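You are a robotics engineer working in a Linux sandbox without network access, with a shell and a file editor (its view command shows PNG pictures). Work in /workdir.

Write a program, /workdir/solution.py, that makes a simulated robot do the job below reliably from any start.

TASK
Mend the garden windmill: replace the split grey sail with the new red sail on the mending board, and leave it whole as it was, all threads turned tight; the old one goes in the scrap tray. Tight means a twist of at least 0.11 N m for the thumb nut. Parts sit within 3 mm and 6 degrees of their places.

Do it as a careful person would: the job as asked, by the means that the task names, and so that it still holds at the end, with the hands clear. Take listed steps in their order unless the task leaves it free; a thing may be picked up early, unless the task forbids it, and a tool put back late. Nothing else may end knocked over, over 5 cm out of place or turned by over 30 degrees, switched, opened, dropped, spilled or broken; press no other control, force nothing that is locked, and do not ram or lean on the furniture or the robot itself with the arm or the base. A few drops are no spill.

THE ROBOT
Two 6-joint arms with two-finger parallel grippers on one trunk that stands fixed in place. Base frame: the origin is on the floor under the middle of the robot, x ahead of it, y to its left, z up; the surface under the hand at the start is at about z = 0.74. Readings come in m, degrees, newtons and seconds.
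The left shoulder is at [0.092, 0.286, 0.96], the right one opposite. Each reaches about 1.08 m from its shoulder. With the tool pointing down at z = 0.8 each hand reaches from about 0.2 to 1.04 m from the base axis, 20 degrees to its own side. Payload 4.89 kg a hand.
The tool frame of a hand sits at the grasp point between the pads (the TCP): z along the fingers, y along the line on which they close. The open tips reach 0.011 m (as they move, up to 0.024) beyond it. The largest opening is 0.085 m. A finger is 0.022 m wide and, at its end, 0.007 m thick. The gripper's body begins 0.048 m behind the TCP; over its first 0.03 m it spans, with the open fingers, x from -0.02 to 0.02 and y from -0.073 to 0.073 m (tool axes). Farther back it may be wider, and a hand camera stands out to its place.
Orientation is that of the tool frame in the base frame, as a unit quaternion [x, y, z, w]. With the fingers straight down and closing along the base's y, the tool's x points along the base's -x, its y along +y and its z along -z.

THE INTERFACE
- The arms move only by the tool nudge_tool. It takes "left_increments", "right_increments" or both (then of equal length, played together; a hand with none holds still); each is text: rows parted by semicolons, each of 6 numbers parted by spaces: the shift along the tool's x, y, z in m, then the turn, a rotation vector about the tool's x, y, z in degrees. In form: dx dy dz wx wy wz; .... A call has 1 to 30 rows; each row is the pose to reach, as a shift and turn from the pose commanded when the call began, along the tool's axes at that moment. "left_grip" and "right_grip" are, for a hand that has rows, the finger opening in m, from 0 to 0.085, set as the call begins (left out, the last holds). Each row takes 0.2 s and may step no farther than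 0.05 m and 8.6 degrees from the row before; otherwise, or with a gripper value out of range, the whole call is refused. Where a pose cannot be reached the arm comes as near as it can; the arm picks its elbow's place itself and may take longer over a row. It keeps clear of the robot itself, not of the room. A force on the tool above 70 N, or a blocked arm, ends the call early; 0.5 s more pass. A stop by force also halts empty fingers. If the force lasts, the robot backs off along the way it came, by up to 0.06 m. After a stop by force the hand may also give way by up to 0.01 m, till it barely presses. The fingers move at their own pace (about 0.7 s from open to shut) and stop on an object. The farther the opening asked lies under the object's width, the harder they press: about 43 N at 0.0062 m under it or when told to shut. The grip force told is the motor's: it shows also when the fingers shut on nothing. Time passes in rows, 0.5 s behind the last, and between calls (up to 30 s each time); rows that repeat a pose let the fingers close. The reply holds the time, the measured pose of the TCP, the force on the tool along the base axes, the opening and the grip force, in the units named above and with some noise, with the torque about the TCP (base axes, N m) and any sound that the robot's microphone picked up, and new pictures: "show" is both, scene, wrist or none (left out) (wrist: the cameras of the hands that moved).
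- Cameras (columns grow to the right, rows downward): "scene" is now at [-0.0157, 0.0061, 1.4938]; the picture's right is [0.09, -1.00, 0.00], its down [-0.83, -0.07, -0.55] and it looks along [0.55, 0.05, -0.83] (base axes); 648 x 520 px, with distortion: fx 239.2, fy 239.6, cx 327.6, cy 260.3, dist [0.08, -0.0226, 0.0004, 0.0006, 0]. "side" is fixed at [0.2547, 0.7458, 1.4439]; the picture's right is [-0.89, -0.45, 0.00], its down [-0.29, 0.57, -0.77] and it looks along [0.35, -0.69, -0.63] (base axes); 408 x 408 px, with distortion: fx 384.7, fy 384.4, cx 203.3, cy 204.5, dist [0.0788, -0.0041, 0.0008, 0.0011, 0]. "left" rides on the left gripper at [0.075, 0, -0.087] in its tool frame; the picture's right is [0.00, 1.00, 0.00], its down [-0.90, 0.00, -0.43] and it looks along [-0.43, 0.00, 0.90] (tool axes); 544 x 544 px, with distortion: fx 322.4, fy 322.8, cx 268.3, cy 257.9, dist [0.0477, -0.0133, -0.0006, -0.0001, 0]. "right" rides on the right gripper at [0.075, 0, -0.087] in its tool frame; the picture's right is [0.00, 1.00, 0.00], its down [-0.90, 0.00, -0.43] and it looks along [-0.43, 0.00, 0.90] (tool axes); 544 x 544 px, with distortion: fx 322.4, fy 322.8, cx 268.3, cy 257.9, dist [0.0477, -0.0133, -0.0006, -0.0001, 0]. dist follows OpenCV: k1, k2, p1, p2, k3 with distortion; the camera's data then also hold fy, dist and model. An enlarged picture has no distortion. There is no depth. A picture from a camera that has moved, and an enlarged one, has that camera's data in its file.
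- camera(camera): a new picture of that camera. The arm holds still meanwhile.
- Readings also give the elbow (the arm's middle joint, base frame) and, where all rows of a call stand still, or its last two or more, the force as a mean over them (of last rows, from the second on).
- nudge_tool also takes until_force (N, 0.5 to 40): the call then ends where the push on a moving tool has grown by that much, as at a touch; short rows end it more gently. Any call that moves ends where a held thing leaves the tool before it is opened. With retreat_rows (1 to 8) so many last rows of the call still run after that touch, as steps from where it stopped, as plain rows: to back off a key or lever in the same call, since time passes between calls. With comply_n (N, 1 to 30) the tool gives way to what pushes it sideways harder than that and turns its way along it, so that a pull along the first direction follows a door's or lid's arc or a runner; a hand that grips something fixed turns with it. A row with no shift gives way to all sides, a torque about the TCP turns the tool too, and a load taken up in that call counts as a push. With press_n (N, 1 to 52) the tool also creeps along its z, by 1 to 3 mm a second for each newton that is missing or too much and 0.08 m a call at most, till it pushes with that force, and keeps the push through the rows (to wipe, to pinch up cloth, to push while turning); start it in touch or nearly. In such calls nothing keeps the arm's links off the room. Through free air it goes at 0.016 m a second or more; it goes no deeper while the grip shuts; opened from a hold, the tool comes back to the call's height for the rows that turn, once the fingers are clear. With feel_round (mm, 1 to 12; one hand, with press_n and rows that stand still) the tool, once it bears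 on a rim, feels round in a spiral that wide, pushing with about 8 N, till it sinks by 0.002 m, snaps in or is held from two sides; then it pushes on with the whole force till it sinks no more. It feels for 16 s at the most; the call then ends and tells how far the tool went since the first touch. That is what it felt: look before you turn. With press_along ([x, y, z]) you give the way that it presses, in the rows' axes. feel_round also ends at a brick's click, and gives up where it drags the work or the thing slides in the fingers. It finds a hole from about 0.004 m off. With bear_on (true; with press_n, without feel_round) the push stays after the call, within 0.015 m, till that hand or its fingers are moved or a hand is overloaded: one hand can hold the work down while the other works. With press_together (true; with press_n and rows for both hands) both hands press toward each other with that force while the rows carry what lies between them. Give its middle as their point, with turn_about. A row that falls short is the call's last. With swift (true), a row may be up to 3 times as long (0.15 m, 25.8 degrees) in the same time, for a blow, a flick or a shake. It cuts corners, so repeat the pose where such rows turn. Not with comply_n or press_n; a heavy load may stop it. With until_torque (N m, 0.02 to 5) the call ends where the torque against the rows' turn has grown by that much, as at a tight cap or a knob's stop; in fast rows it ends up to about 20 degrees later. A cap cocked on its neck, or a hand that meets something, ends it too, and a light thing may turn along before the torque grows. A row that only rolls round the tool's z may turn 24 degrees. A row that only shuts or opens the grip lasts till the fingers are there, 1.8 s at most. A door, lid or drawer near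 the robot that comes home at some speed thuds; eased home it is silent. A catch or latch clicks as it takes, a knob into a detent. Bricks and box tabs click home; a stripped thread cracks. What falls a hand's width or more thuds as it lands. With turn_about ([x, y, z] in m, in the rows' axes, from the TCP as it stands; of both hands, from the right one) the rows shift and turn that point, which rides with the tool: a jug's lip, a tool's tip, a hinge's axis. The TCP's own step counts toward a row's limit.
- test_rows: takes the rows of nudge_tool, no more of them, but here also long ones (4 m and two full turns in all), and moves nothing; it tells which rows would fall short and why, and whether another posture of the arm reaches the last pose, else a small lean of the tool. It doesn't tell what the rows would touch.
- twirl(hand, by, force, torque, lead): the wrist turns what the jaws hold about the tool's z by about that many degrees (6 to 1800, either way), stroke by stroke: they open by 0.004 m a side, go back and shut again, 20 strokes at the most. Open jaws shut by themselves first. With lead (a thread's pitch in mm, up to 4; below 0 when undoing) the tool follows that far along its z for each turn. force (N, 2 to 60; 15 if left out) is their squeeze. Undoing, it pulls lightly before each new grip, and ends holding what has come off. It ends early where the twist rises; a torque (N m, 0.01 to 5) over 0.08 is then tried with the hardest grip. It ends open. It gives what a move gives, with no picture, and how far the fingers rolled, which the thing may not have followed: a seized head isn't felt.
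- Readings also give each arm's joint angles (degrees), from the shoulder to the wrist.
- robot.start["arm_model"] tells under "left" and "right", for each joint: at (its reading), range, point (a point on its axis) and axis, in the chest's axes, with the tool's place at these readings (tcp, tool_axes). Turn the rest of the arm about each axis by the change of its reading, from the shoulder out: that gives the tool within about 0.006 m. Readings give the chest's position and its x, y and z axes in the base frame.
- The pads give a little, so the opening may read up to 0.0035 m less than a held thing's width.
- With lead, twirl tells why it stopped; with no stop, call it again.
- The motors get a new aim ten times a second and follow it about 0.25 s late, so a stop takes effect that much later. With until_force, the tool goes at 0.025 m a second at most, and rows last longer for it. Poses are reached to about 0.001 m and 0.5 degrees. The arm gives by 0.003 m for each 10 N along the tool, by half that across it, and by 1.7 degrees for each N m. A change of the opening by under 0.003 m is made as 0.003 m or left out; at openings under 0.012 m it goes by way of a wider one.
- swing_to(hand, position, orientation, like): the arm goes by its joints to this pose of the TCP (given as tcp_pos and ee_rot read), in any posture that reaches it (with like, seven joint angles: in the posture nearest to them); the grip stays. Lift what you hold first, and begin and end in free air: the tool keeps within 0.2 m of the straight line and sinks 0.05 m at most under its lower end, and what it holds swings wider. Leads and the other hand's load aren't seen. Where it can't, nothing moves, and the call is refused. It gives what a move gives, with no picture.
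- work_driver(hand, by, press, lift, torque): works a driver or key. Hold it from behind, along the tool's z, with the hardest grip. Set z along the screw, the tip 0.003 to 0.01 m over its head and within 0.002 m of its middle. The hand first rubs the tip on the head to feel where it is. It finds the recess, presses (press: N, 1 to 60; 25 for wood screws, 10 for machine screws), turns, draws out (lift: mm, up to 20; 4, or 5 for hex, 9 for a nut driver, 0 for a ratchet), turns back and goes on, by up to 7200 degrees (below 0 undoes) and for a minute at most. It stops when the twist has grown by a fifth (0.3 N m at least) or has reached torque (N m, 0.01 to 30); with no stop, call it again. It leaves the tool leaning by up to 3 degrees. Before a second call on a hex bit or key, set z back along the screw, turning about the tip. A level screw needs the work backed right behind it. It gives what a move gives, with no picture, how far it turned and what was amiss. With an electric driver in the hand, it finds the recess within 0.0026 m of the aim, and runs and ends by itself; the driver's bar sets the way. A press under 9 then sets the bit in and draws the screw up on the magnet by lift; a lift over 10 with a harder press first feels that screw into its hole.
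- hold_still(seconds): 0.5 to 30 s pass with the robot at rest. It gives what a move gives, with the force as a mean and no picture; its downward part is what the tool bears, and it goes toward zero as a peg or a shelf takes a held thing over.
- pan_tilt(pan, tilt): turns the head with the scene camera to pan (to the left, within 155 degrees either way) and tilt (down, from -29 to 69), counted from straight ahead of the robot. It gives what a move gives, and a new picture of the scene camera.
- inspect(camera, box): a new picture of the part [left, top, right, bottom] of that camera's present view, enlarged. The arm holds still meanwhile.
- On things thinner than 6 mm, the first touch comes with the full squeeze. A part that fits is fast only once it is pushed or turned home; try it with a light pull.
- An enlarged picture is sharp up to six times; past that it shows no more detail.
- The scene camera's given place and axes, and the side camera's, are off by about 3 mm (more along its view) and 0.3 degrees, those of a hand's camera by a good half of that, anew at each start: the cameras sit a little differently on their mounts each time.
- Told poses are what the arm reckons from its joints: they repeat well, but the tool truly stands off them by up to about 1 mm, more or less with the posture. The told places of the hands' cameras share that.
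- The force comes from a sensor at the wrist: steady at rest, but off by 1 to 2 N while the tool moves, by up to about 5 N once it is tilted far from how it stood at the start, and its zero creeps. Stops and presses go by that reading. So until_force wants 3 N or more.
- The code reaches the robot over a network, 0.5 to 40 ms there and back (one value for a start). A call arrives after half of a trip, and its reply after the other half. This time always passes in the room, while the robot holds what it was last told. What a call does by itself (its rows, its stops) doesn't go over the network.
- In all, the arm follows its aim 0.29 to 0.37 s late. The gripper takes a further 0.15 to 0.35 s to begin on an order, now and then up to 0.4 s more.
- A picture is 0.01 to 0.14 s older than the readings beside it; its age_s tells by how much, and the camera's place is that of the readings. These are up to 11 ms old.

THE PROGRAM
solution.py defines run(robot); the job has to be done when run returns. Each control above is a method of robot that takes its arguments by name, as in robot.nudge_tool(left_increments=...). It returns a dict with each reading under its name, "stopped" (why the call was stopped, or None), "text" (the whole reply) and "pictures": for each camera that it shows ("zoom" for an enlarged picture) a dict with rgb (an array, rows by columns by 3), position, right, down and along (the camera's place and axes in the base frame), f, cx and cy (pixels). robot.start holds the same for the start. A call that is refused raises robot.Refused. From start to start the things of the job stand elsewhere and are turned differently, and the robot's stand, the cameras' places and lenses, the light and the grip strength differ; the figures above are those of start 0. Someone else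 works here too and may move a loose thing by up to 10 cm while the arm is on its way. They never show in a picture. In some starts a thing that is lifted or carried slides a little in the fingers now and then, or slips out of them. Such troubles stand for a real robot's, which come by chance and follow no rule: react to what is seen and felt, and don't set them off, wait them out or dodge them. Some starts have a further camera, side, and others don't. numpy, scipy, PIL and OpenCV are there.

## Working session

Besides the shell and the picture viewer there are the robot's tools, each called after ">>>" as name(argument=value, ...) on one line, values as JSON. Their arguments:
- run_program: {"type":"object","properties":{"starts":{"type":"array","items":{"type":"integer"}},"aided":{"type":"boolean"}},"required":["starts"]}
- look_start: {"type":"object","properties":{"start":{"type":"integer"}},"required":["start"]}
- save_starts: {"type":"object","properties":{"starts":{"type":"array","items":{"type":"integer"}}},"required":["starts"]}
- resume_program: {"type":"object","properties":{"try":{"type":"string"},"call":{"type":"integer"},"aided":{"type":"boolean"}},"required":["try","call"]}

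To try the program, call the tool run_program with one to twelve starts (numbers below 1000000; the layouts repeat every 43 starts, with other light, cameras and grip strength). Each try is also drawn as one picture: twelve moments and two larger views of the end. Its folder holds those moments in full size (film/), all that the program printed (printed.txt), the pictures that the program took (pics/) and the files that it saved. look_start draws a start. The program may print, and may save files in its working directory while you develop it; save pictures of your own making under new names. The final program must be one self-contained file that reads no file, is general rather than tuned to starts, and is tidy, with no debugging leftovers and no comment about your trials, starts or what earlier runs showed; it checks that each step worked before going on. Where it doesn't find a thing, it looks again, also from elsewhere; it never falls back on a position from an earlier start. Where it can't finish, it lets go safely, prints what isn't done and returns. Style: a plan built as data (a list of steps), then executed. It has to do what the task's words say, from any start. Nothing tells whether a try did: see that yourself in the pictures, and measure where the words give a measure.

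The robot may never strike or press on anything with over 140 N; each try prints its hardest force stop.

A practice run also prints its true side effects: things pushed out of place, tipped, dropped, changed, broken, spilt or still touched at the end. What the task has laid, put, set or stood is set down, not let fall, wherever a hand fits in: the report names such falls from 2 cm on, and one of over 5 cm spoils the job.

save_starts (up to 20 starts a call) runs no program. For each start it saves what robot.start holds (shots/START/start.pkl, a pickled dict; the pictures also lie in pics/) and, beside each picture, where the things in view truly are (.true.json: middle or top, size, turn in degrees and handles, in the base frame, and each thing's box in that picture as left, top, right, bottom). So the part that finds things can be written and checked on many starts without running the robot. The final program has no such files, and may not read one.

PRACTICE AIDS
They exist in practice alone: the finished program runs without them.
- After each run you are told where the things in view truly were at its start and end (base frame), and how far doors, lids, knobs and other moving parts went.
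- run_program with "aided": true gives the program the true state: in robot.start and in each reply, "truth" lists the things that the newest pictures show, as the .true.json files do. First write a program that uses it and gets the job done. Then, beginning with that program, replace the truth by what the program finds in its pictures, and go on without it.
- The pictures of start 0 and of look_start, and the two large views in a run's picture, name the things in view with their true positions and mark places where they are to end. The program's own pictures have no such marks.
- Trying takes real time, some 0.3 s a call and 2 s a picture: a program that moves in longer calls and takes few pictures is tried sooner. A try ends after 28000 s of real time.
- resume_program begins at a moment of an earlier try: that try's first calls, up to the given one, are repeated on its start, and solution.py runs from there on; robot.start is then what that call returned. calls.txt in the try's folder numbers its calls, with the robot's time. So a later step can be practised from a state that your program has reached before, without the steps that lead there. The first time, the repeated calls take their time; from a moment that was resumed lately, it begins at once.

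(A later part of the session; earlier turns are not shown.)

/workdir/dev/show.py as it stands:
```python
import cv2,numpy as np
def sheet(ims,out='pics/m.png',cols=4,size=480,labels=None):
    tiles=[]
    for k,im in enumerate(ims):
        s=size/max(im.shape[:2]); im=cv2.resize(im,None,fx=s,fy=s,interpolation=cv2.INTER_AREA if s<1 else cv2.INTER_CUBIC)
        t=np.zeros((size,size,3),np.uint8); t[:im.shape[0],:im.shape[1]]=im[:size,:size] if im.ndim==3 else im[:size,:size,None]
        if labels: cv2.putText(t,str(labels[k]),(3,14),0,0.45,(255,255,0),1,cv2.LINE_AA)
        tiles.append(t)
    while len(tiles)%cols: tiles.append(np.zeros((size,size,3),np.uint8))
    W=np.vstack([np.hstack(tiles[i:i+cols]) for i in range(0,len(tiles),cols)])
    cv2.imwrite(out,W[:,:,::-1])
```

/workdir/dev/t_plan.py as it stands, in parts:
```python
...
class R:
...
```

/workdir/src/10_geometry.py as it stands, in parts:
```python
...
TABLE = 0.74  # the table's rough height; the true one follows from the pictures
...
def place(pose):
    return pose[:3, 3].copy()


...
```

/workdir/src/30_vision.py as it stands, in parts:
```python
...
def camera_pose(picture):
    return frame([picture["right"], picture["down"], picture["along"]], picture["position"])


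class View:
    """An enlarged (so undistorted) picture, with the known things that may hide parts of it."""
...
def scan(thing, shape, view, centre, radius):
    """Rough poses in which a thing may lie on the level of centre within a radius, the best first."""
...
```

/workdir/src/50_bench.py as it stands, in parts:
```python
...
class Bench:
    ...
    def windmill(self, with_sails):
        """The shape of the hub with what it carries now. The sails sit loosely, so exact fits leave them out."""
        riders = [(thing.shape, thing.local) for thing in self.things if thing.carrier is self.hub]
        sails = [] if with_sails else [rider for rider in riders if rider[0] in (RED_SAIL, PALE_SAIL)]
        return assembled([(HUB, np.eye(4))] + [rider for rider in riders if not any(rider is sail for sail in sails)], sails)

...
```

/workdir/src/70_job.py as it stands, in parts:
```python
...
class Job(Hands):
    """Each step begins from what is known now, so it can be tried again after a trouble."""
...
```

```bash
cd /workdir && grep -v agree runs/011_start0/log.txt | cut -c1-200 | sed -n 1,140p
```

```text
STEP find the windmill call 0 clock 0.0 real 0
  #1 t2 nudge l r8  p [ 469.5  550.4 1080. ] f [ 0.3 -0.3  0.6] mz 0.0 g 85.1 j6 -35.9  
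  #2 t6 nudge r r13  p [ 470.3 -480.4 1080.2] f [-0.2  0.7  0.8] mz 0.0 g 85.1 j6 -27.2  
  #4 t10 pan_t r r1 {'pan': 0, 'tilt': 52} p [ 470.4 -480.2 1080.2] f [0.  0.7 0.9] mz 0.01 g 85.1 j6 -27.2  
    SET windmill <- find_windmill [499.32 169.44 805.87] [-135.4    0.    -0. ] err [-10.68  -0.56   5.87] d [499.32 169.44 817.87] 
STEP calibrate the left camera call 5 clock 10.0 real 17
  #6 t18 nudge l r17 {'grip': 0.085} p [501.4 175.6 931.9] f [0.3 0.3 1.3] mz 0.0 g 85.1 j6 -91.3  
  #8 t21 nudge l r14 {'grip': 0.085} p [463.1 189.8 922.6] f [ 2.2 -3.  -0.1] mz 0.07 g 85.1 j6 -19.7  
  #10 t25 nudge l r14 {'grip': 0.085} p [494.8 164.6 932. ] f [0.3 1.  0.5] mz -0.01 g 85.1 j6 60.2  
    SET windmill <- calibrate [509.89 170.03 799.86] [-134.9    0.    -0. ] err [-0.11  0.03 -0.14] d [10.57  0.58 -6.01] 
STEP calibrate the right camera call 11 clock 24.9 real 30
  #12 t29 nudge l r13  p [ 468.7  550.1 1080.5] f [1.4 0.5 0.1] mz 0.0 g 85.1 j6 -35.8  
  #13 t33 nudge r r18 {'grip': 0.085} p [500.8 174.  924. ] f [-0.2  0.4  0.6] mz 0.01 g 85.1 j6 65.0  
  #15 t36 nudge r r14 {'grip': 0.085} p [483.5 137.9 915.5] f [-0.8  0.1 -1.2] mz -0.06 g 85.1 j6 -11.3  
  #17 t40 nudge r r14 {'grip': 0.085} p [513.5 162.8 925. ] f [-0.6  0.5  0. ] mz 0.0 g 85.1 j6 -86.0  
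  #19 t42 hold_ r r1 {'seconds': 0.5} p [513.5 162.8 925.1] f [-0.4   0.61  0.03] mz -0.01 g 85.1 j6 -86.0  
STEP undo the thumb nut call 19 clock 41.8 real 46
  #20 t46 nudge r r19  p [ 473.3 -481.2 1079.9] f [-0.2  0.8  0.5] mz 0.01 g 85.1 j6 -27.2  
  #21 t52 nudge l r23 {'grip': 0.0416} p [510.9 169.6 924.1] f [ 1.   0.2 -0.1] mz 0.0 g 41.1 j6 -143.1  
    SET windmill <- recheck [509.98 169.43 799.86] [-135.    0.   -0.] err [-0.02 -0.57 -0.14] d [ 0.09 -0.59  0.  ] 
    SET thumb nut <- reach_nut [509.98 169.43 859.55] [-135.    0.   -0.] err [-0.02 -0.57 -0.45] d [-0.   0.   0.1] 
  #23 t53 nudge l r2  p [510.  169.8 923.2] f [0.8 0.2 0.2] mz 0.0 g 41.1 j6 -143.5  
  #24 t54 nudge l r3  p [510.2 169.4 900.7] f [0.5 0.2 0.4] mz 0.01 g 41.1 j6 -143.5  
  #25 t55 nudge l r2  p [510.1 169.4 900.7] f [ 0.7  0.1 -0.3] mz 0.03 g 41.1 j6 -143.5  
  #26 t56 nudge l r2  p [510.2 169.6 900.7] f [ 0.5  0.3 -0.3] mz 0.0 g 41.1 j6 -143.3  
  #27 t58 nudge l r6 {'until_force': 6} p [509.8 169.3 877.6] f [ 0.8  0.1 -0.6] mz 0.02 g 41.1 j6 -143.5  
  #28 t59 hold_ l r1 {'seconds': 0.5} p [509.8 169.4 877.5] f [ 0.89  0.18 -0.28] mz 0.01 g 41.1 j6 -143.5  
  #29 t61 nudge l r3 {'grip': 0.0231} p [509.7 169.5 877.6] f [ 0.81  0.41 -0.18] mz 0.01 g 29.6 j6 -143.5  
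  #30 t64 nudge l r12  p [510.  169.2 878.4] f [0.9 1.6 0.2] mz 0.0 g 29.6 j6 81.5  
  #31 t66 nudge l r4  p [510.3 169.4 879.4] f [ 0.96  0.58 -2.79] mz -0.01 g 29.6 j6 81.4  
  #32 t67 nudge l r2  p [510.3 169.1 878.3] f [ 0.7  0.5 -0.3] mz -0.01 g 29.6 j6 81.4  
  #33 t68 nudge l r3 {'grip': 0.0416} p [510.3 169.1 878.3] f [ 0.57  0.05 -0.24] mz 0.0 g 41.4 j6 81.4  
  #34 t71 nudge l r12  p [510.  168.8 878.8] f [0.5 0.1 0.2] mz 0.0 g 41.4 j6 -143.6  
  #35 t72 nudge l r2  p [510.  170.  878.9] f [0.7 0.1 0.1] mz 0.0 g 41.4 j6 -143.1  
  #36 t73 nudge l r2  p [510.1 169.  878.9] f [0.9 0.4 0.3] mz -0.01 g 41.4 j6 -143.5  
  #37 t74 nudge l r2  p [510.1 170.  879.7] f [0.8 0.  0.1] mz -0.01 g 41.4 j6 -143.6  
  #38 t76 hold_ l r1 {'seconds': 0.5} p [510.  170.  879.8] f [ 0.96 -0.04  0.23] mz -0.01 g 41.4 j6 -143.6  
  #39 t77 nudge l r3 {'grip': 0.0231} p [510.1 169.9 879.9] f [0.88 0.03 0.28] mz 0.0 g 29.6 j6 -143.6  
  #40 t80 nudge l r12  p [509.8 169.3 880.5] f [ 1.7 -0.7  0.4] mz -0.03 g 29.6 j6 81.3  
  #41 t82 nudge l r4  p [509.9 169.5 881.8] f [ 1.69 -0.31 -2.28] mz 0.0 g 29.6 j6 81.2  
  #42 t83 nudge l r2  p [510.2 169.4 880.7] f [ 1.3 -0.1  0.4] mz 0.01 g 29.6 j6 81.3  
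  #43 t84 nudge l r3 {'grip': 0.0416} p [510.2 169.4 880.7] f [1.1  0.04 0.35] mz 0.0 g 41.4 j6 81.3  
  #44 t87 nudge l r12  p [509.7 169.5 880.5] f [ 0.8  0.  -0.5] mz 0.0 g 41.4 j6 -143.8  
  #45 t88 nudge l r2  p [509.7 169.4 880.4] f [0.8 0.3 0.4] mz -0.01 g 41.4 j6 -142.9  
  #46 t89 nudge l r2  p [510.6 169.5 879.4] f [1.4 0.5 0.3] mz 0.01 g 41.4 j6 -143.8  
  #47 t90 nudge l r2  p [509.8 169.5 880.4] f [ 0.5 -0.1  0.3] mz 0.0 g 41.4 j6 -143.2  
  #48 t91 hold_ l r1 {'seconds': 0.5} p [509.7 169.5 880.4] f [ 0.51 -0.11  0.21] mz 0.0 g 41.4 j6 -143.2  
  #49 t94 nudge l r3 {'grip': 0.0231} p [509.7 169.5 880.4] f [ 0.51 -0.18  0.23] mz 0.0 g 29.6 j6 -143.2  
  #50 t97 nudge l r12  p [509.9 169.9 881.4] f [ 0.9 -0.6  0.6] mz -0.02 g 29.6 j6 81.6  
  #51 t98 nudge l r4  p [509.9 170.  882.2] f [ 0.95  1.05 -2.83] mz 0.0 g 29.6 j6 81.4  
  #52 t99 nudge l r2  p [510.  169.6 881.2] f [ 1.2 -0.6  0.6] mz 0.0 g 29.6 j6 81.4  
  #53 t101 nudge l r3 {'grip': 0.0416} p [509.9 169.6 881.3] f [ 0.59 -0.19  1.09] mz -0.01 g 41.4 j6 81.5  
  #54 t104 nudge l r12  p [509.7 169.6 881.3] f [ 1.1 -0.3 -0.6] mz 0.0 g 41.4 j6 -143.5  
  #55 t105 nudge l r2  p [509.7 169.7 880.6] f [ 0.8  0.5 -0.4] mz -0.01 g 41.4 j6 -143.1  
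  #56 t106 nudge l r2  p [510.4 168.7 880.6] f [ 1.   0.3 -0.2] mz 0.0 g 41.4 j6 -143.3  
  #57 t107 nudge l r2  p [509.6 169.7 880.5] f [ 0.4  0.3 -0.9] mz 0.0 g 41.4 j6 -143.9  
  #58 t108 hold_ l r1 {'seconds': 0.5} p [509.6 169.8 880.4] f [ 0.67  0.55 -0.73] mz 0.0 g 41.4 j6 -143.9  
  #59 t110 nudge l r3 {'grip': 0.0231} p [509.6 169.7 880.5] f [ 0.74  0.06 -0.63] mz -0.01 g 29.6 j6 -143.6  
  #60 t113 nudge l r12  p [509.9 169.5 881.1] f [0.7 1.2 0.2] mz -0.02 g 29.6 j6 81.4  
  #61 t114 nudge l r4  p [509.8 169.6 882.5] f [ 0.35  0.62 -2.69] mz 0.0 g 29.6 j6 81.2  
  #62 t115 nudge l r2  p [509.9 169.4 881.3] f [0.8 0.  0.5] mz 0.0 g 29.6 j6 81.3  
  #63 t116 nudge l r3 {'grip': 0.0416} p [509.9 169.4 881.3] f [1.15 0.23 0.4 ] mz -0.01 g 41.4 j6 81.3  
  #64 t120 nudge l r12  p [509.8 169.8 881.2] f [ 0.3 -0.1  0.4] mz -0.01 g 41.4 j6 -143.8  
  #65 t120 nudge l r2  p [509.7 169.7 881.2] f [ 0.6  0.1 -0.1] mz 0.0 g 41.4 j6 -143.4  
  #66 t122 nudge l r2  p [510.7 169.9 882.3] f [ 0.8 -0.2 -0.1] mz -0.01 g 41.4 j6 -143.4  
  #67 t122 nudge l r2  p [509.8 168.8 881. ] f [0.5 0.3 0.3] mz 0.0 g 41.4 j6 -143.3  
  #68 t124 hold_ l r1 {'seconds': 0.5} p [509.8 168.8 881.1] f [ 0.66 -0.05 -0.02] mz -0.01 g 41.4 j6 -143.3  
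  #69 t126 nudge l r3 {'grip': 0.0231} p [510.  168.9 881.2] f [1.58 0.21 0.43] mz -0.02 g 29.6 j6 -143.3  
  #70 t129 nudge l r12  p [509.8 169.1 882.1] f [-0.5 -0.2  0.2] mz -0.03 g 29.6 j6 81.8  
  #71 t130 nudge l r4  p [509.6 169.1 883.1] f [ 0.6  -0.44 -3.29] mz 0.02 g 29.6 j6 81.8  
  #72 t131 nudge l r2  p [509.6 169.1 882.3] f [ 1.4  0.2 -0.1] mz -0.01 g 29.6 j6 81.8  
  #73 t133 nudge l r3 {'grip': 0.0416} p [509.6 169.1 882.3] f [ 1.05 -0.17  0.31] mz -0.01 g 41.4 j6 81.8  
  #74 t136 nudge l r12  p [509.5 169.  881.9] f [1.  0.1 0.2] mz -0.01 g 41.4 j6 -143.4  
  #75 t137 nudge l r2  p [510.6 169.1 882.1] f [1.1 0.1 0.8] mz -0.01 g 41.4 j6 -143.3  
  #76 t138 nudge l r2  p [509.4 169.1 883. ] f [ 0.9  0.6 -0.1] mz -0.02 g 41.4 j6 -143.2  
  #77 t139 nudge l r2  p [510.5 170.1 882. ] f [1.6 0.3 0.4] mz -0.01 g 41.4 j6 -143.7  
  #78 t140 hold_ l r1 {'seconds': 0.5} p [510.5 170.1 882. ] f [1.48 0.45 0.69] mz -0.01 g 41.4 j6 -143.7  
  #79 t142 nudge l r3 {'grip': 0.0231} p [510.6 169.9 882.1] f [1.54 0.19 0.72] mz -0.01 g 29.6 j6 -143.7  
  #80 t145 nudge l r12  p [509.9 169.7 882.8] f [ 1.1 -1.7  0.4] mz -0.01 g 29.6 j6 81.8  
  #81 t147 nudge l r4  p [509.8 170.  884.1] f [ 0.99 -0.09 -1.86] mz 0.0 g 29.6 j6 81.5  
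  #82 t148 nudge l r2  p [510.1 170.  882.9] f [-0.1 -0.6  0.6] mz 0.01 g 29.6 j6 81.6  
  #83 t149 nudge l r3 {'grip': 0.0416} p [510.1 170.1 882.9] f [ 0.33 -0.37  0.29] mz -0.01 g 41.4 j6 81.4  
  #84 t152 nudge l r12  p [510.3 170.  882.9] f [ 0.  -0.6  0.6] mz 0.0 g 41.4 j6 -143.7  
  #85 t153 nudge l r2  p [510.4 170.  882.9] f [-0.1 -0.4  0.4] mz -0.01 g 41.4 j6 -143.5  
  #86 t154 nudge l r2  p [509.2 168.7 883. ] f [ 0.7 -0.7  0.3] mz 0.0 g 41.4 j6 -143.3  
  #87 t156 nudge l r2  p [510.1 169.8 883. ] f [ 0.6 -0.9  0.2] mz -0.01 g 41.4 j6 -143.2  
  #88 t156 hold_ l r1 {'seconds': 0.5} p [510.1 169.8 882.9] f [ 0.66 -0.93  0.17] mz 0.0 g 41.4 j6 -143.2  
  #89 t159 nudge l r3 {'grip': 0.0231} p [510.1 169.8 883. ] f [ 0.8  -1.06  0.24] mz 0.0 g 29.6 j6 -143.2  
  #90 t162 nudge l r12  p [510.6 169.5 883.8] f [ 1.1 -0.3 -0.1] mz -0.02 g 29.6 j6 81.5  
  #91 t163 nudge l r4  p [510.5 169.3 885.1] f [ 1.24 -0.84 -3.28] mz -0.02 g 29.6 j6 81.4  
  #92 t164 nudge l r2  p [510.3 169.3 883.9] f [ 0.4 -0.6 -0.8] mz -0.02 g 29.6 j6 81.4  
  #93 t166 nudge l r3 {'grip': 0.0416} p [510.3 169.2 883.9] f [ 0.45 -0.68 -0.33] mz -0.01 g 41.4 j6 82.1  
  #94 t169 nudge l r12  p [510.  169.3 883.6] f [ 1.5 -0.9  0.2] mz 0.0 g 41.4 j6 -143.4  
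  #95 t170 nudge l r2  p [510.2 169.3 884.5] f [ 1.1 -0.9 -0.1] mz -0.01 g 41.4 j6 -143.2  
  #96 t171 nudge l r2  p [510.1 169.3 883.5] f [ 1.  -0.6 -0.3] mz 0.0 g 41.4 j6 -143.2  
  #97 t172 nudge l r2  p [510.  170.3 884.6] f [ 0.6 -0.1 -0.1] mz -0.01 g 41.4 j6 -143.6  
  #98 t173 hold_ l r1 {'seconds': 0.5} p [510.  170.3 884.5] f [ 0.81 -0.15 -0.07] mz -0.01 g 41.4 j6 -143.6  
  #99 t175 nudge l r3 {'grip': 0.0231} p [510.  170.1 884.7] f [ 0.94 -0.44  0.26] mz -0.02 g 29.6 j6 -143.6  
  #100 t178 nudge l r12  p [509.7 170.1 885.5] f [ 0.9 -1.1 -0.2] mz -0.03 g 29.6 j6 81.7  
  #101 t180 nudge l r4  p [509.7 170.3 885.9] f [ 0.8  -0.56 -1.41] mz 0.01 g 29.6 j6 81.6  
  #102 t181 nudge l r2  p [509.7 170.3 885.4] f [ 0.6 -1.2  0.5] mz -0.01 g 29.6 j6 81.6  
    SET thumb nut <- undo_nut [509.98 169.43 865.81] [-134.8    0.    -0. ] err [-0.02 -0.57 -0.19] d [ 0. -0.  0.] inhand [ 0.63 -0.7  28.19] [ -0.2   0.3 157.5]
  #103 t182 nudge l r5 {'until_force': 3} p [509.7 170.3 888.4] f [ 1.1 -0.9 -1.7] mz -0.02 g 29.6 j6 81.4 STOP stopped in row 5 (left hand): the force on the tool changed by as much as was asked; the
   TEXT clock: 182.3 | left_tcp_pos: [0.5097, 0.1703, 0.8884] | left_ee_rot: [-0.557, 0.83, -0.002, -0.003] | left_ft_force: [1.1, -0.9, -1.7] | left_moment: [0.1, 0.16, -0.02] | left_finger_gap: 0.02
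TROUBLE Trouble('the nut still holds on its thread')
  #104 t183 hold_ l r1 {'seconds': 0.5} p [509.7 170.3 888.4] f [ 1.25 -0.69 -1.78] mz -0.03 g 29.6 j6 81.4  
  #105 t184 hold_ l r1 {'seconds': 0.5} p [509.7 170.3 888.4] f [ 1.27 -0.68 -1.75] mz -0.02 g 29.6 j6 81.4  
STEP undo the thumb nut call 105 clock 184.3 real 221
STEP set the thumb nut aside call 105 clock 184.3 real 221
    SET thumb nut <- see_held [509.34 170.64 868.73] [-134.8   -0.5    0.4] err [-0.66  0.64 -0.27] d [-0.68  1.36 -0.08] inhand [-0.37  0.44 28.27] [ -0.    0.2 157.5]
  #107 t187 nudge l r15  p [596.9 333.2 911.3] f [0.2 0.3 0.1] mz -0.01 g 23.7 j6 18.6 STOP stopped in row 9 (left hand): the held thing left the tool; the commanded pose is now the measured one 
   TEXT clock: 186.8 | left_tcp_pos: [0.5969, 0.3332, 0.9113] | left_ee_rot: [-0.204, 0.979, 0.003, -0.001] | left_ft_force: [0.2, 0.3, 0.1] | left_moment: [-0.06, 0.03, -0.01] | left_finger_gap: 0.02
    SET thumb nut <- lose [596.99 333.89 891.64] [-178.9   -0.1   -0.2] err [37.99 81.89 25.64] d [0. 0. 0.] 
TROUBLE Trouble('the thumb nut has left the fingers')
  #108 t188 hold_ l r1 {'seconds': 0.5} p [596.8 333.2 911.5] f [0.45 0.19 0.33] mz -0.02 g 23.7 j6 18.6  
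  #109 t189 nudge l r3 {'grip': 0.0356} p [596.8 333.2 911.5] f [0.44 0.17 0.49] mz -0.02 g 35.5 j6 18.6  
  #110 t191 nudge l r7  p [597.  333.1 940.8] f [ 1.  -0.3 -0.4] mz -0.02 g 35.5 j6 18.6  
  #111 t192 hold_ l r1 {'seconds': 0.5} p [597.  333.1 940.8] f [ 1.04 -0.35 -0.17] mz -0.02 g 35.5 j6 18.6  
STEP set the thumb nut aside call 111 clock 192.3 real 230
  #112 t195 nudge l r10  p [ 470.5  550.1 1080.2] f [ 1.2 -1.   1.2] mz -0.02 g 35.5 j6 -35.6  
  #114 t201 nudge l r14 {'grip': 0.085} p [644.1 320.6 898. ] f [ 1.2 -0.6  0.6] mz 0.0 g 85.1 j6 -75.6  
  #116 t205 nudge l r18 {'grip': 0.085} p [633.5 268.4 897.6] f [ 0.8 -0.4  0.5] mz -0.02 g 85.1 j6 49.3  
  #118 t212 nudge l r19 {'grip': 0.085} p [586.1 270.  915.8] f [ 1.3 -0.3  0.2] mz -0.02 g 85.1 j6 -74.6  
  #120 t216 nudge l r18 {'grip': 0.085} p [585.2 259.3 916.3] f [ 0.5 -0.1  0.5] mz -0.02 g 85.1 j6 46.2  
  #123 t237 nudge l r11 {'grip': 0.085} p [624.7 328.9 986.1] f [1.  2.7 0.9] mz 0.16 g 85.1 j6 -10.4  
  #125 t243 nudge l r13 {'grip': 0.085} p [551.  244.9 917.4] f [1.  0.6 0.3] mz -0.01 g 85.1 j6 -75.6  
  #127 t248 nudge l r19 {'grip': 0.085} p [547.3 232.6 915.5] f [ 0.6 -0.1  0.7] mz -0.01 g 85.1 j6 45.9  
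  #129 t250 nudge l r3 {'grip': 0.085} p [550.4 277.1 976.1] f [ 0.7 -0.8 -0.3] mz -0.01 g 85.1 j6 52.2  
  #131 t258 nudge l r20 {'grip': 0.085} p [569.4 266.5 916.1] f [0.4 0.  0.8] mz 0.0 g 85.1 j6 -75.3  
  #133 t262 nudge l r19 {'grip': 0.085} p [566.4 255.1 917. ] f [ 0.5 -0.7  1.2] mz -0.01 g 85.1 j6 45.8  
  #135 t266 nudge l r11  p [ 469.2  549.1 1080.3] f [ 1.3 -1.   0.7] mz -0.02 g 85.1 j6 -35.7  
  #136 t269 nudge r r13 {'grip': 0.085} p [528.9 -63.9 986.1] f [1.3 1.9 2.5] mz 0.05 g 85.1 j6 -10.3  
  #138 t274 nudge r r12 {'grip': 0.085} p [556.8 -71.9 898. ] f [-0.8  0.6  0.5] mz 0.01 g 85.1 j6 49.8  
  #140 t279 nudge r r19 {'grip': 0.085} p [ 584.7 -119.8  898.2] f [0.2 1.6 0.1] mz 0.01 g 85.1 j6 -75.5  
  #142 t284 nudge r r18 {'grip': 0.085} p [579.6 -45.  897.7] f [-0.6 -0.4  0.3] mz -0.01 g 85.1 j6 50.1  
  #144 t288 nudge r r18 {'grip': 0.085} p [609.2 -93.1 897.6] f [-0.7  0.8  1.1] mz 0.01 g 85.1 j6 -74.6  
  #146 t293 nudge r r18 {'grip': 0.085} p [602.  -22.5 897.2] f [-0.7  0.5  0.2] mz 0.02 g 85.1 j6 50.7  
  #148 t297 nudge r r18 {'grip': 0.085} p [606.5 -86.1 898.1] f [-1.3  1.1  0.9] mz 0.02 g 85.1 j6 -74.5  
  #150 t301 nudge r r7 {'grip': 0.085} p [ 515.  -154.9  975.6] f [-0.1  1.6 -0.3] mz 0.0 g 85.1 j6 -82.1  
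  #152 t307 nudge r r16 {'grip': 0.085} p [317.1  11.1 897.1] f [-0.9  0.5  0.9] mz 0.0 g 85.1 j6 47.6  
```

```bash
cd /workdir && cat dev/lib.py dev/t_plan.py dev/t_scan.py; ls runs/011_start0 runs/011_start0/pics | head -60; nproc; free -g
```

```text
import glob,pickle,sys,os,time
sys.path.insert(0,'/workdir/dev')
for f in sorted(glob.glob('/workdir/src/*.py')):
    exec(compile(open(f).read(),f,'exec'))
from show import sheet
np.set_printoptions(precision=2,suppress=True,linewidth=200)
def overlay(view,rgb,items,up=2):
    im=cv2.resize(rgb,None,fx=up,fy=up,interpolation=cv2.INTER_CUBIC).copy()
    for shape,pose in items:
        p,a,t,o=view.edges_of(shape,pose)
        for u,oo in zip(view.project(p)[0],o):
            cv2.circle(im,tuple(int(round(x*16)) for x in ((u+0.5)*up-0.5)),24,(0,255,255) if oo else (0,80,255),-1,cv2.LINE_AA,4)
    return im
exec(open('dev/lib.py').read())
import json
class R:
    def __init__(s,n): s.start=pickle.load(open(f'shots/{n}/start.pkl','rb'))
def things(n):
    T=[]
    for f in glob.glob(f'shots/{n}/pics/*.true.json'): T+=json.load(open(f))['things']
    return T
def setup(n):
    j=Job(R(n)); T=things(n); get=lambda name:[t for t in T if t['name']==name]
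    hub=np.array(get('windmill hub')[0]['centre'])
    j.hub.settle(shift(*hub[:2],0.812)@turn(Z,-135))
    for t in (j.stake,j.board,j.surroundings): t.settle(shift(*hub[:2],0.752))
    t=get('scrap tray')[0]; j.tray.settle(shift(*t['centre'][:2],0.752)@turn(Z,t['yaw']))
    for a in j.arms.values(): a.pose=a.home.copy()
    return j,[t for t in get('red sail') if t['centre'][2]<0.8][0]
def desc(g): return 'tip %s z %s y %s w%.0f'%(np.round(carry(g.pose,tip_reach(g.width)*Z)*1e3),np.round(g.pose[:3,2],1),np.round(g.pose[:3,1],1),g.width*1e3)
def plan(j,th,spot,side):
    t=time.time(); arms=sorted(j.arms.values(),key=lambda a:a.side!=side)
    for a in arms:
        g=j.direct_grip(a,th,spot)
        if g:
            T=th.pose@g.pose; c,b=j.berth(a,th,g,spot); G=spot.host.pose@b@g.pose
            return '%s %s yaw %.0f lean %.0f cost %.1f -> yaw %.0f lean %.0f cost %.1f (%.1fs)'%(a.side,desc(g),heading(-T[:3,0]),lean(T),j.grip_cost(a,th,th.pose,g),heading(-G[:3,0]),lean(G),c,time.time()-t)
    for gv,tk in (arms,arms[::-1]):
        p=j.relay(gv,tk,th,spot)
        if p: return 'RELAY %s %s lean %.0f | %s | meet %s leans %.0f (%.1fs)'%(gv.side,desc(p[0]),lean(th.pose@p[0].pose),desc(p[1]),np.round(place(p[2]),2),lean(p[2]@p[0].pose),time.time()-t)
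    return 'NONE (%.1fs)'%(time.time()-t)
if __name__=='__main__':
  for n,eul in ((0,(-150,18,-10)),(13,(-110,-1.5,-89.5)),(39,(-163,1,170)),(23,(-110,17,-21))):
    j,red=setup(n); print('==',n)
    for name in ('nut','bead','disc'):
        th=j.parts[name]
        if n==0 or n==23: print(name,plan(j,th,j.aside(th),'left'))
        th.lose()
    th=j.parts['old sail']; print('old',plan(j,th,j.scrap(th),'right')); th.lose()
    th=j.parts['new sail']; P=np.eye(4); P[:3,:3]=Rotation.from_euler('ZYX',eul,degrees=True).as_matrix(); P[:3,3]=np.array(red['centre'])-P[:3,:3]@RED_SAIL.middle
    th.settle(P); print('new',plan(j,th,j.seat(th),'right'))
    if n==0:
        for name,rest in (('bead',ON_SIDE),('nut',ON_SIDE),('nut',UPSIDE_DOWN)):
            th=j.parts[name]; th.settle(laid(th.shape,turn(Z,20)@rest,place(j.board.pose)+[0.09,0.17,0]))
            sp=j.seat(th) if name=='bead' else Spot(j.hub,[turn(Z, yaw) @ shift(z=STUD_TOP - 1 * MM) for yaw in range(0, 360, 45)],MM,True,10)
            print(name,'side',plan(j,th,sp,'left')); th.lose()
exec(open('dev/lib.py').read())
def tr(e,name): return [t for t in e['truth'] if t['name']==name]
mill=Shape(HUB.solids+[s.moved(T) for sh,T in [(PALE_SAIL,sail_seat(0,2.5)),(PALE_SAIL,sail_seat(1,2.5)),(RED_SAIL,sail_seat(2,2.5)),(PALE_SAIL,sail_seat(3,2.5)),(DISC,shift(z=.013)),(BEAD,shift(z=.025)),(NUT,shift(z=.039))] for s in sh.solids])
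ims=[];lab=[]
for n in (0,13,23,39):
    L=pickle.load(open(f'runs/008_start{n}/log.pkl','rb'))
    e=[e for e in L if e['tag']=='scene'][0]; v=View(e['pic'],camera_pose(e['pic']))
    hub=np.array(tr(e,'windmill hub')[0]['centre']); c=np.array([hub[0],hub[1]-0.1,0.752])
    items=[]
    for th,z,held in ((Thing('mill',mill),0.788,LEVEL),(Thing('tray',TRAY,period=180),0.752,FLAT),(Thing('red',RED_SAIL,SAIL_RESTS),0.752,FREE)):
        t=time.time(); P=scan(th,th.shape,v,c*[1,1,0]+[0,0,z],0.4); t1=time.time()-t
        if th.name=='red': P=[p for p in P if np.linalg.norm(place(p)[:2]-hub[:2]-[0.05,0.05])>0.11]
        R=[fit(th.shape,p,[v],th.shape.size/MM/20,2,held) for p in P[:4]]
        A=[agreement(th.shape,p,[v],2) for p in R]
        b=R[int(np.argmax(A))]
        print(n,th.name,'%.1fs'%t1,np.round(A,2),np.round(carry(b,th.shape.middle)*1e3),np.round(Rotation.from_matrix(b[:3,:3]).as_euler('ZYX',degrees=True)))
        items.append((th.shape,b))
    print('   truth',hub,[(t['centre'],t['yaw']) for t in tr(e,'scrap tray')+tr(e,'red sail')])
    ims.append(overlay(v,e['pic']['rgb'],items))
sheet(ims,cols=2,size=900)
runs/011_start0:
calls.txt
film
film.png
fit_003_0.jpg
fit_005_0.jpg
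fit_007_0.jpg
fit_009_0.jpg
fit_011_0.jpg
fit_014_0.jpg
fit_016_0.jpg
fit_018_0.jpg
fit_022_0.jpg
fit_022_1.jpg
fit_106_0.jpg
fit_113_0.jpg
fit_115_0.jpg
fit_117_0.jpg
fit_119_0.jpg
fit_121_0.jpg
fit_122_0.jpg
fit_124_0.jpg
fit_126_0.jpg
fit_128_0.jpg
fit_130_0.jpg
fit_132_0.jpg
fit_134_0.jpg
fit_137_0.jpg
fit_139_0.jpg
fit_141_0.jpg
fit_143_0.jpg
fit_145_0.jpg
fit_147_0.jpg
fit_149_0.jpg
fit_151_0.jpg
fit_153_0.jpg
fit_155_0.jpg
fit_157_0.jpg
fit_159_0.jpg
fit_162_0.jpg
fit_164_0.jpg
fit_166_0.jpg
fit_168_0.jpg
fit_170_0.jpg
fit_172_0.jpg
fit_178_0.jpg
fit_180_0.jpg
fit_182_0.jpg
fit_184_0.jpg
fit_186_0.jpg
fit_187_0.jpg
fit_191_0.jpg
fit_193_0.jpg
fit_195_0.jpg
fit_197_0.jpg
fit_199_0.jpg
fit_201_0.jpg
fit_204_0.jpg
fit_206_0.jpg
fit_208_0.jpg
2
               total        used        free      shared  buff/cache   available
Mem:               3           0           3           0           0           3
Swap:              0           0           0
```

```bash
cd /workdir && cat > dev/t_first.py <<'EOF'
exec(open('dev/t_plan.py').read().split("if __name__")[0])
from PIL import Image
def load(run,no):
    f=glob.glob(f'runs/{run}/pics/{no:03d}_*.png')[0]; d=json.load(open(f[:-4]+'.json')); d['rgb']=np.array(Image.open(f).convert('RGB')); return d
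if __name__=='__main__':
    j=Job(R(0)); shape=j.windmill(True)
    pic=load('011_start0',3); print({k:v for k,v in pic.items() if k!='rgb'})
    v=View(pic,camera_pose(pic)); eye=v.pose
    centre = place(eye) + eye[:3, 2] * (TABLE + 0.048 - eye[2, 3]) / eye[2, 2]
    P=scan(j.hub,shape,v,centre,0.45); print(centre,len(P),[np.round(place(p),2) for p in P[:5]])
    sheet([pic['rgb']]+[np.dstack([(v.tints[i]*255).astype(np.uint8)]*3) for i in range(3)],cols=2,size=600)
EOF
python3 dev/t_first.py; cat dev/show.py
```

```text
import cv2,numpy as np
def sheet(ims,out='pics/m.png',cols=4,size=480,labels=None):
    tiles=[]
    for k,im in enumerate(ims):
        s=size/max(im.shape[:2]); im=cv2.resize(im,None,fx=s,fy=s,interpolation=cv2.INTER_AREA if s<1 else cv2.INTER_CUBIC)
        t=np.zeros((size,size,3),np.uint8); t[:im.shape[0],:im.shape[1]]=im[:size,:size] if im.ndim==3 else im[:size,:size,None]
        if labels: cv2.putText(t,str(labels[k]),(3,14),0,0.45,(255,255,0),1,cv2.LINE_AA)
        tiles.append(t)
    while len(tiles)%cols: tiles.append(np.zeros((size,size,3),np.uint8))
    W=np.vstack([np.hstack(tiles[i:i+cols]) for i in range(0,len(tiles),cols)])
    cv2.imwrite(out,W[:,:,::-1])Traceback (most recent call last):
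  File "/workdir/dev/t_first.py", line 7, in <module>
    pic=load('011_start0',3); print({k:v for k,v in pic.items() if k!='rgb'})
  File "/workdir/dev/t_first.py", line 4, in load
    f=glob.glob(f'runs/{run}/pics/{no:03d}_*.png')[0]; d=json.load(open(f[:-4]+'.json')); d['rgb']=np.array(Image.open(f).convert('RGB')); return d
      ~~~~~~~~~~~~~~~~~~~~~~~~~~~~~~~~~~~~~~~~~~~~^^^
IndexError: list index out of range
```

```bash
cd /workdir && ls runs/011_start0/pics | head -12; head -12 runs/011_start0/calls.txt | cut -c1-220; cat runs/011_start0/pics/$(ls runs/011_start0/pics | grep zoom.json | head -1)
```

```text
000_left.json
000_left.png
000_right.json
000_right.png
000_scene.json
000_scene.png
000_side.json
000_side.png
004_zoom.json
004_zoom.png
005_scene.json
005_scene.png
1 2.4 s nudge_tool
2 5.6 s nudge_tool
3 5.7 s inspect
4 10.0 s pan_tilt
5 10.1 s inspect
6 17.9 s nudge_tool
7 17.9 s inspect
8 21.4 s nudge_tool
9 21.4 s inspect
10 24.9 s nudge_tool
11 24.9 s inspect
12 28.9 s nudge_tool
{"position": [-0.0157, 0.0061, 1.4938], "right": [0.0854, -0.9963, 0.0], "down": [-0.8307, -0.0712, -0.5522], "along": [0.5502, 0.0472, -0.8337], "f": 595.7, "cx": 325.6, "cy": 260.5, "age_s": 0.043}
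```

```bash
cd /workdir && sed -i 's/{no:03d}_\*/{no+1:03d}_*/' dev/t_first.py && python3 dev/t_first.py
```

```text
{'position': [-0.0157, 0.0061, 1.4938], 'right': [0.0854, -0.9963, 0.0], 'down': [-0.8307, -0.0712, -0.5522], 'along': [0.5502, 0.0472, -0.8337], 'f': 595.7, 'cx': 325.6, 'cy': 260.5, 'age_s': 0.043}
[0.45 0.05 0.79] 120 [array([0.83, 0.25, 0.81]), array([0.83, 0.25, 0.81]), array([0.83, 0.24, 0.81]), array([0.82, 0.25, 0.81]), array([0.82, 0.25, 0.81])]
```

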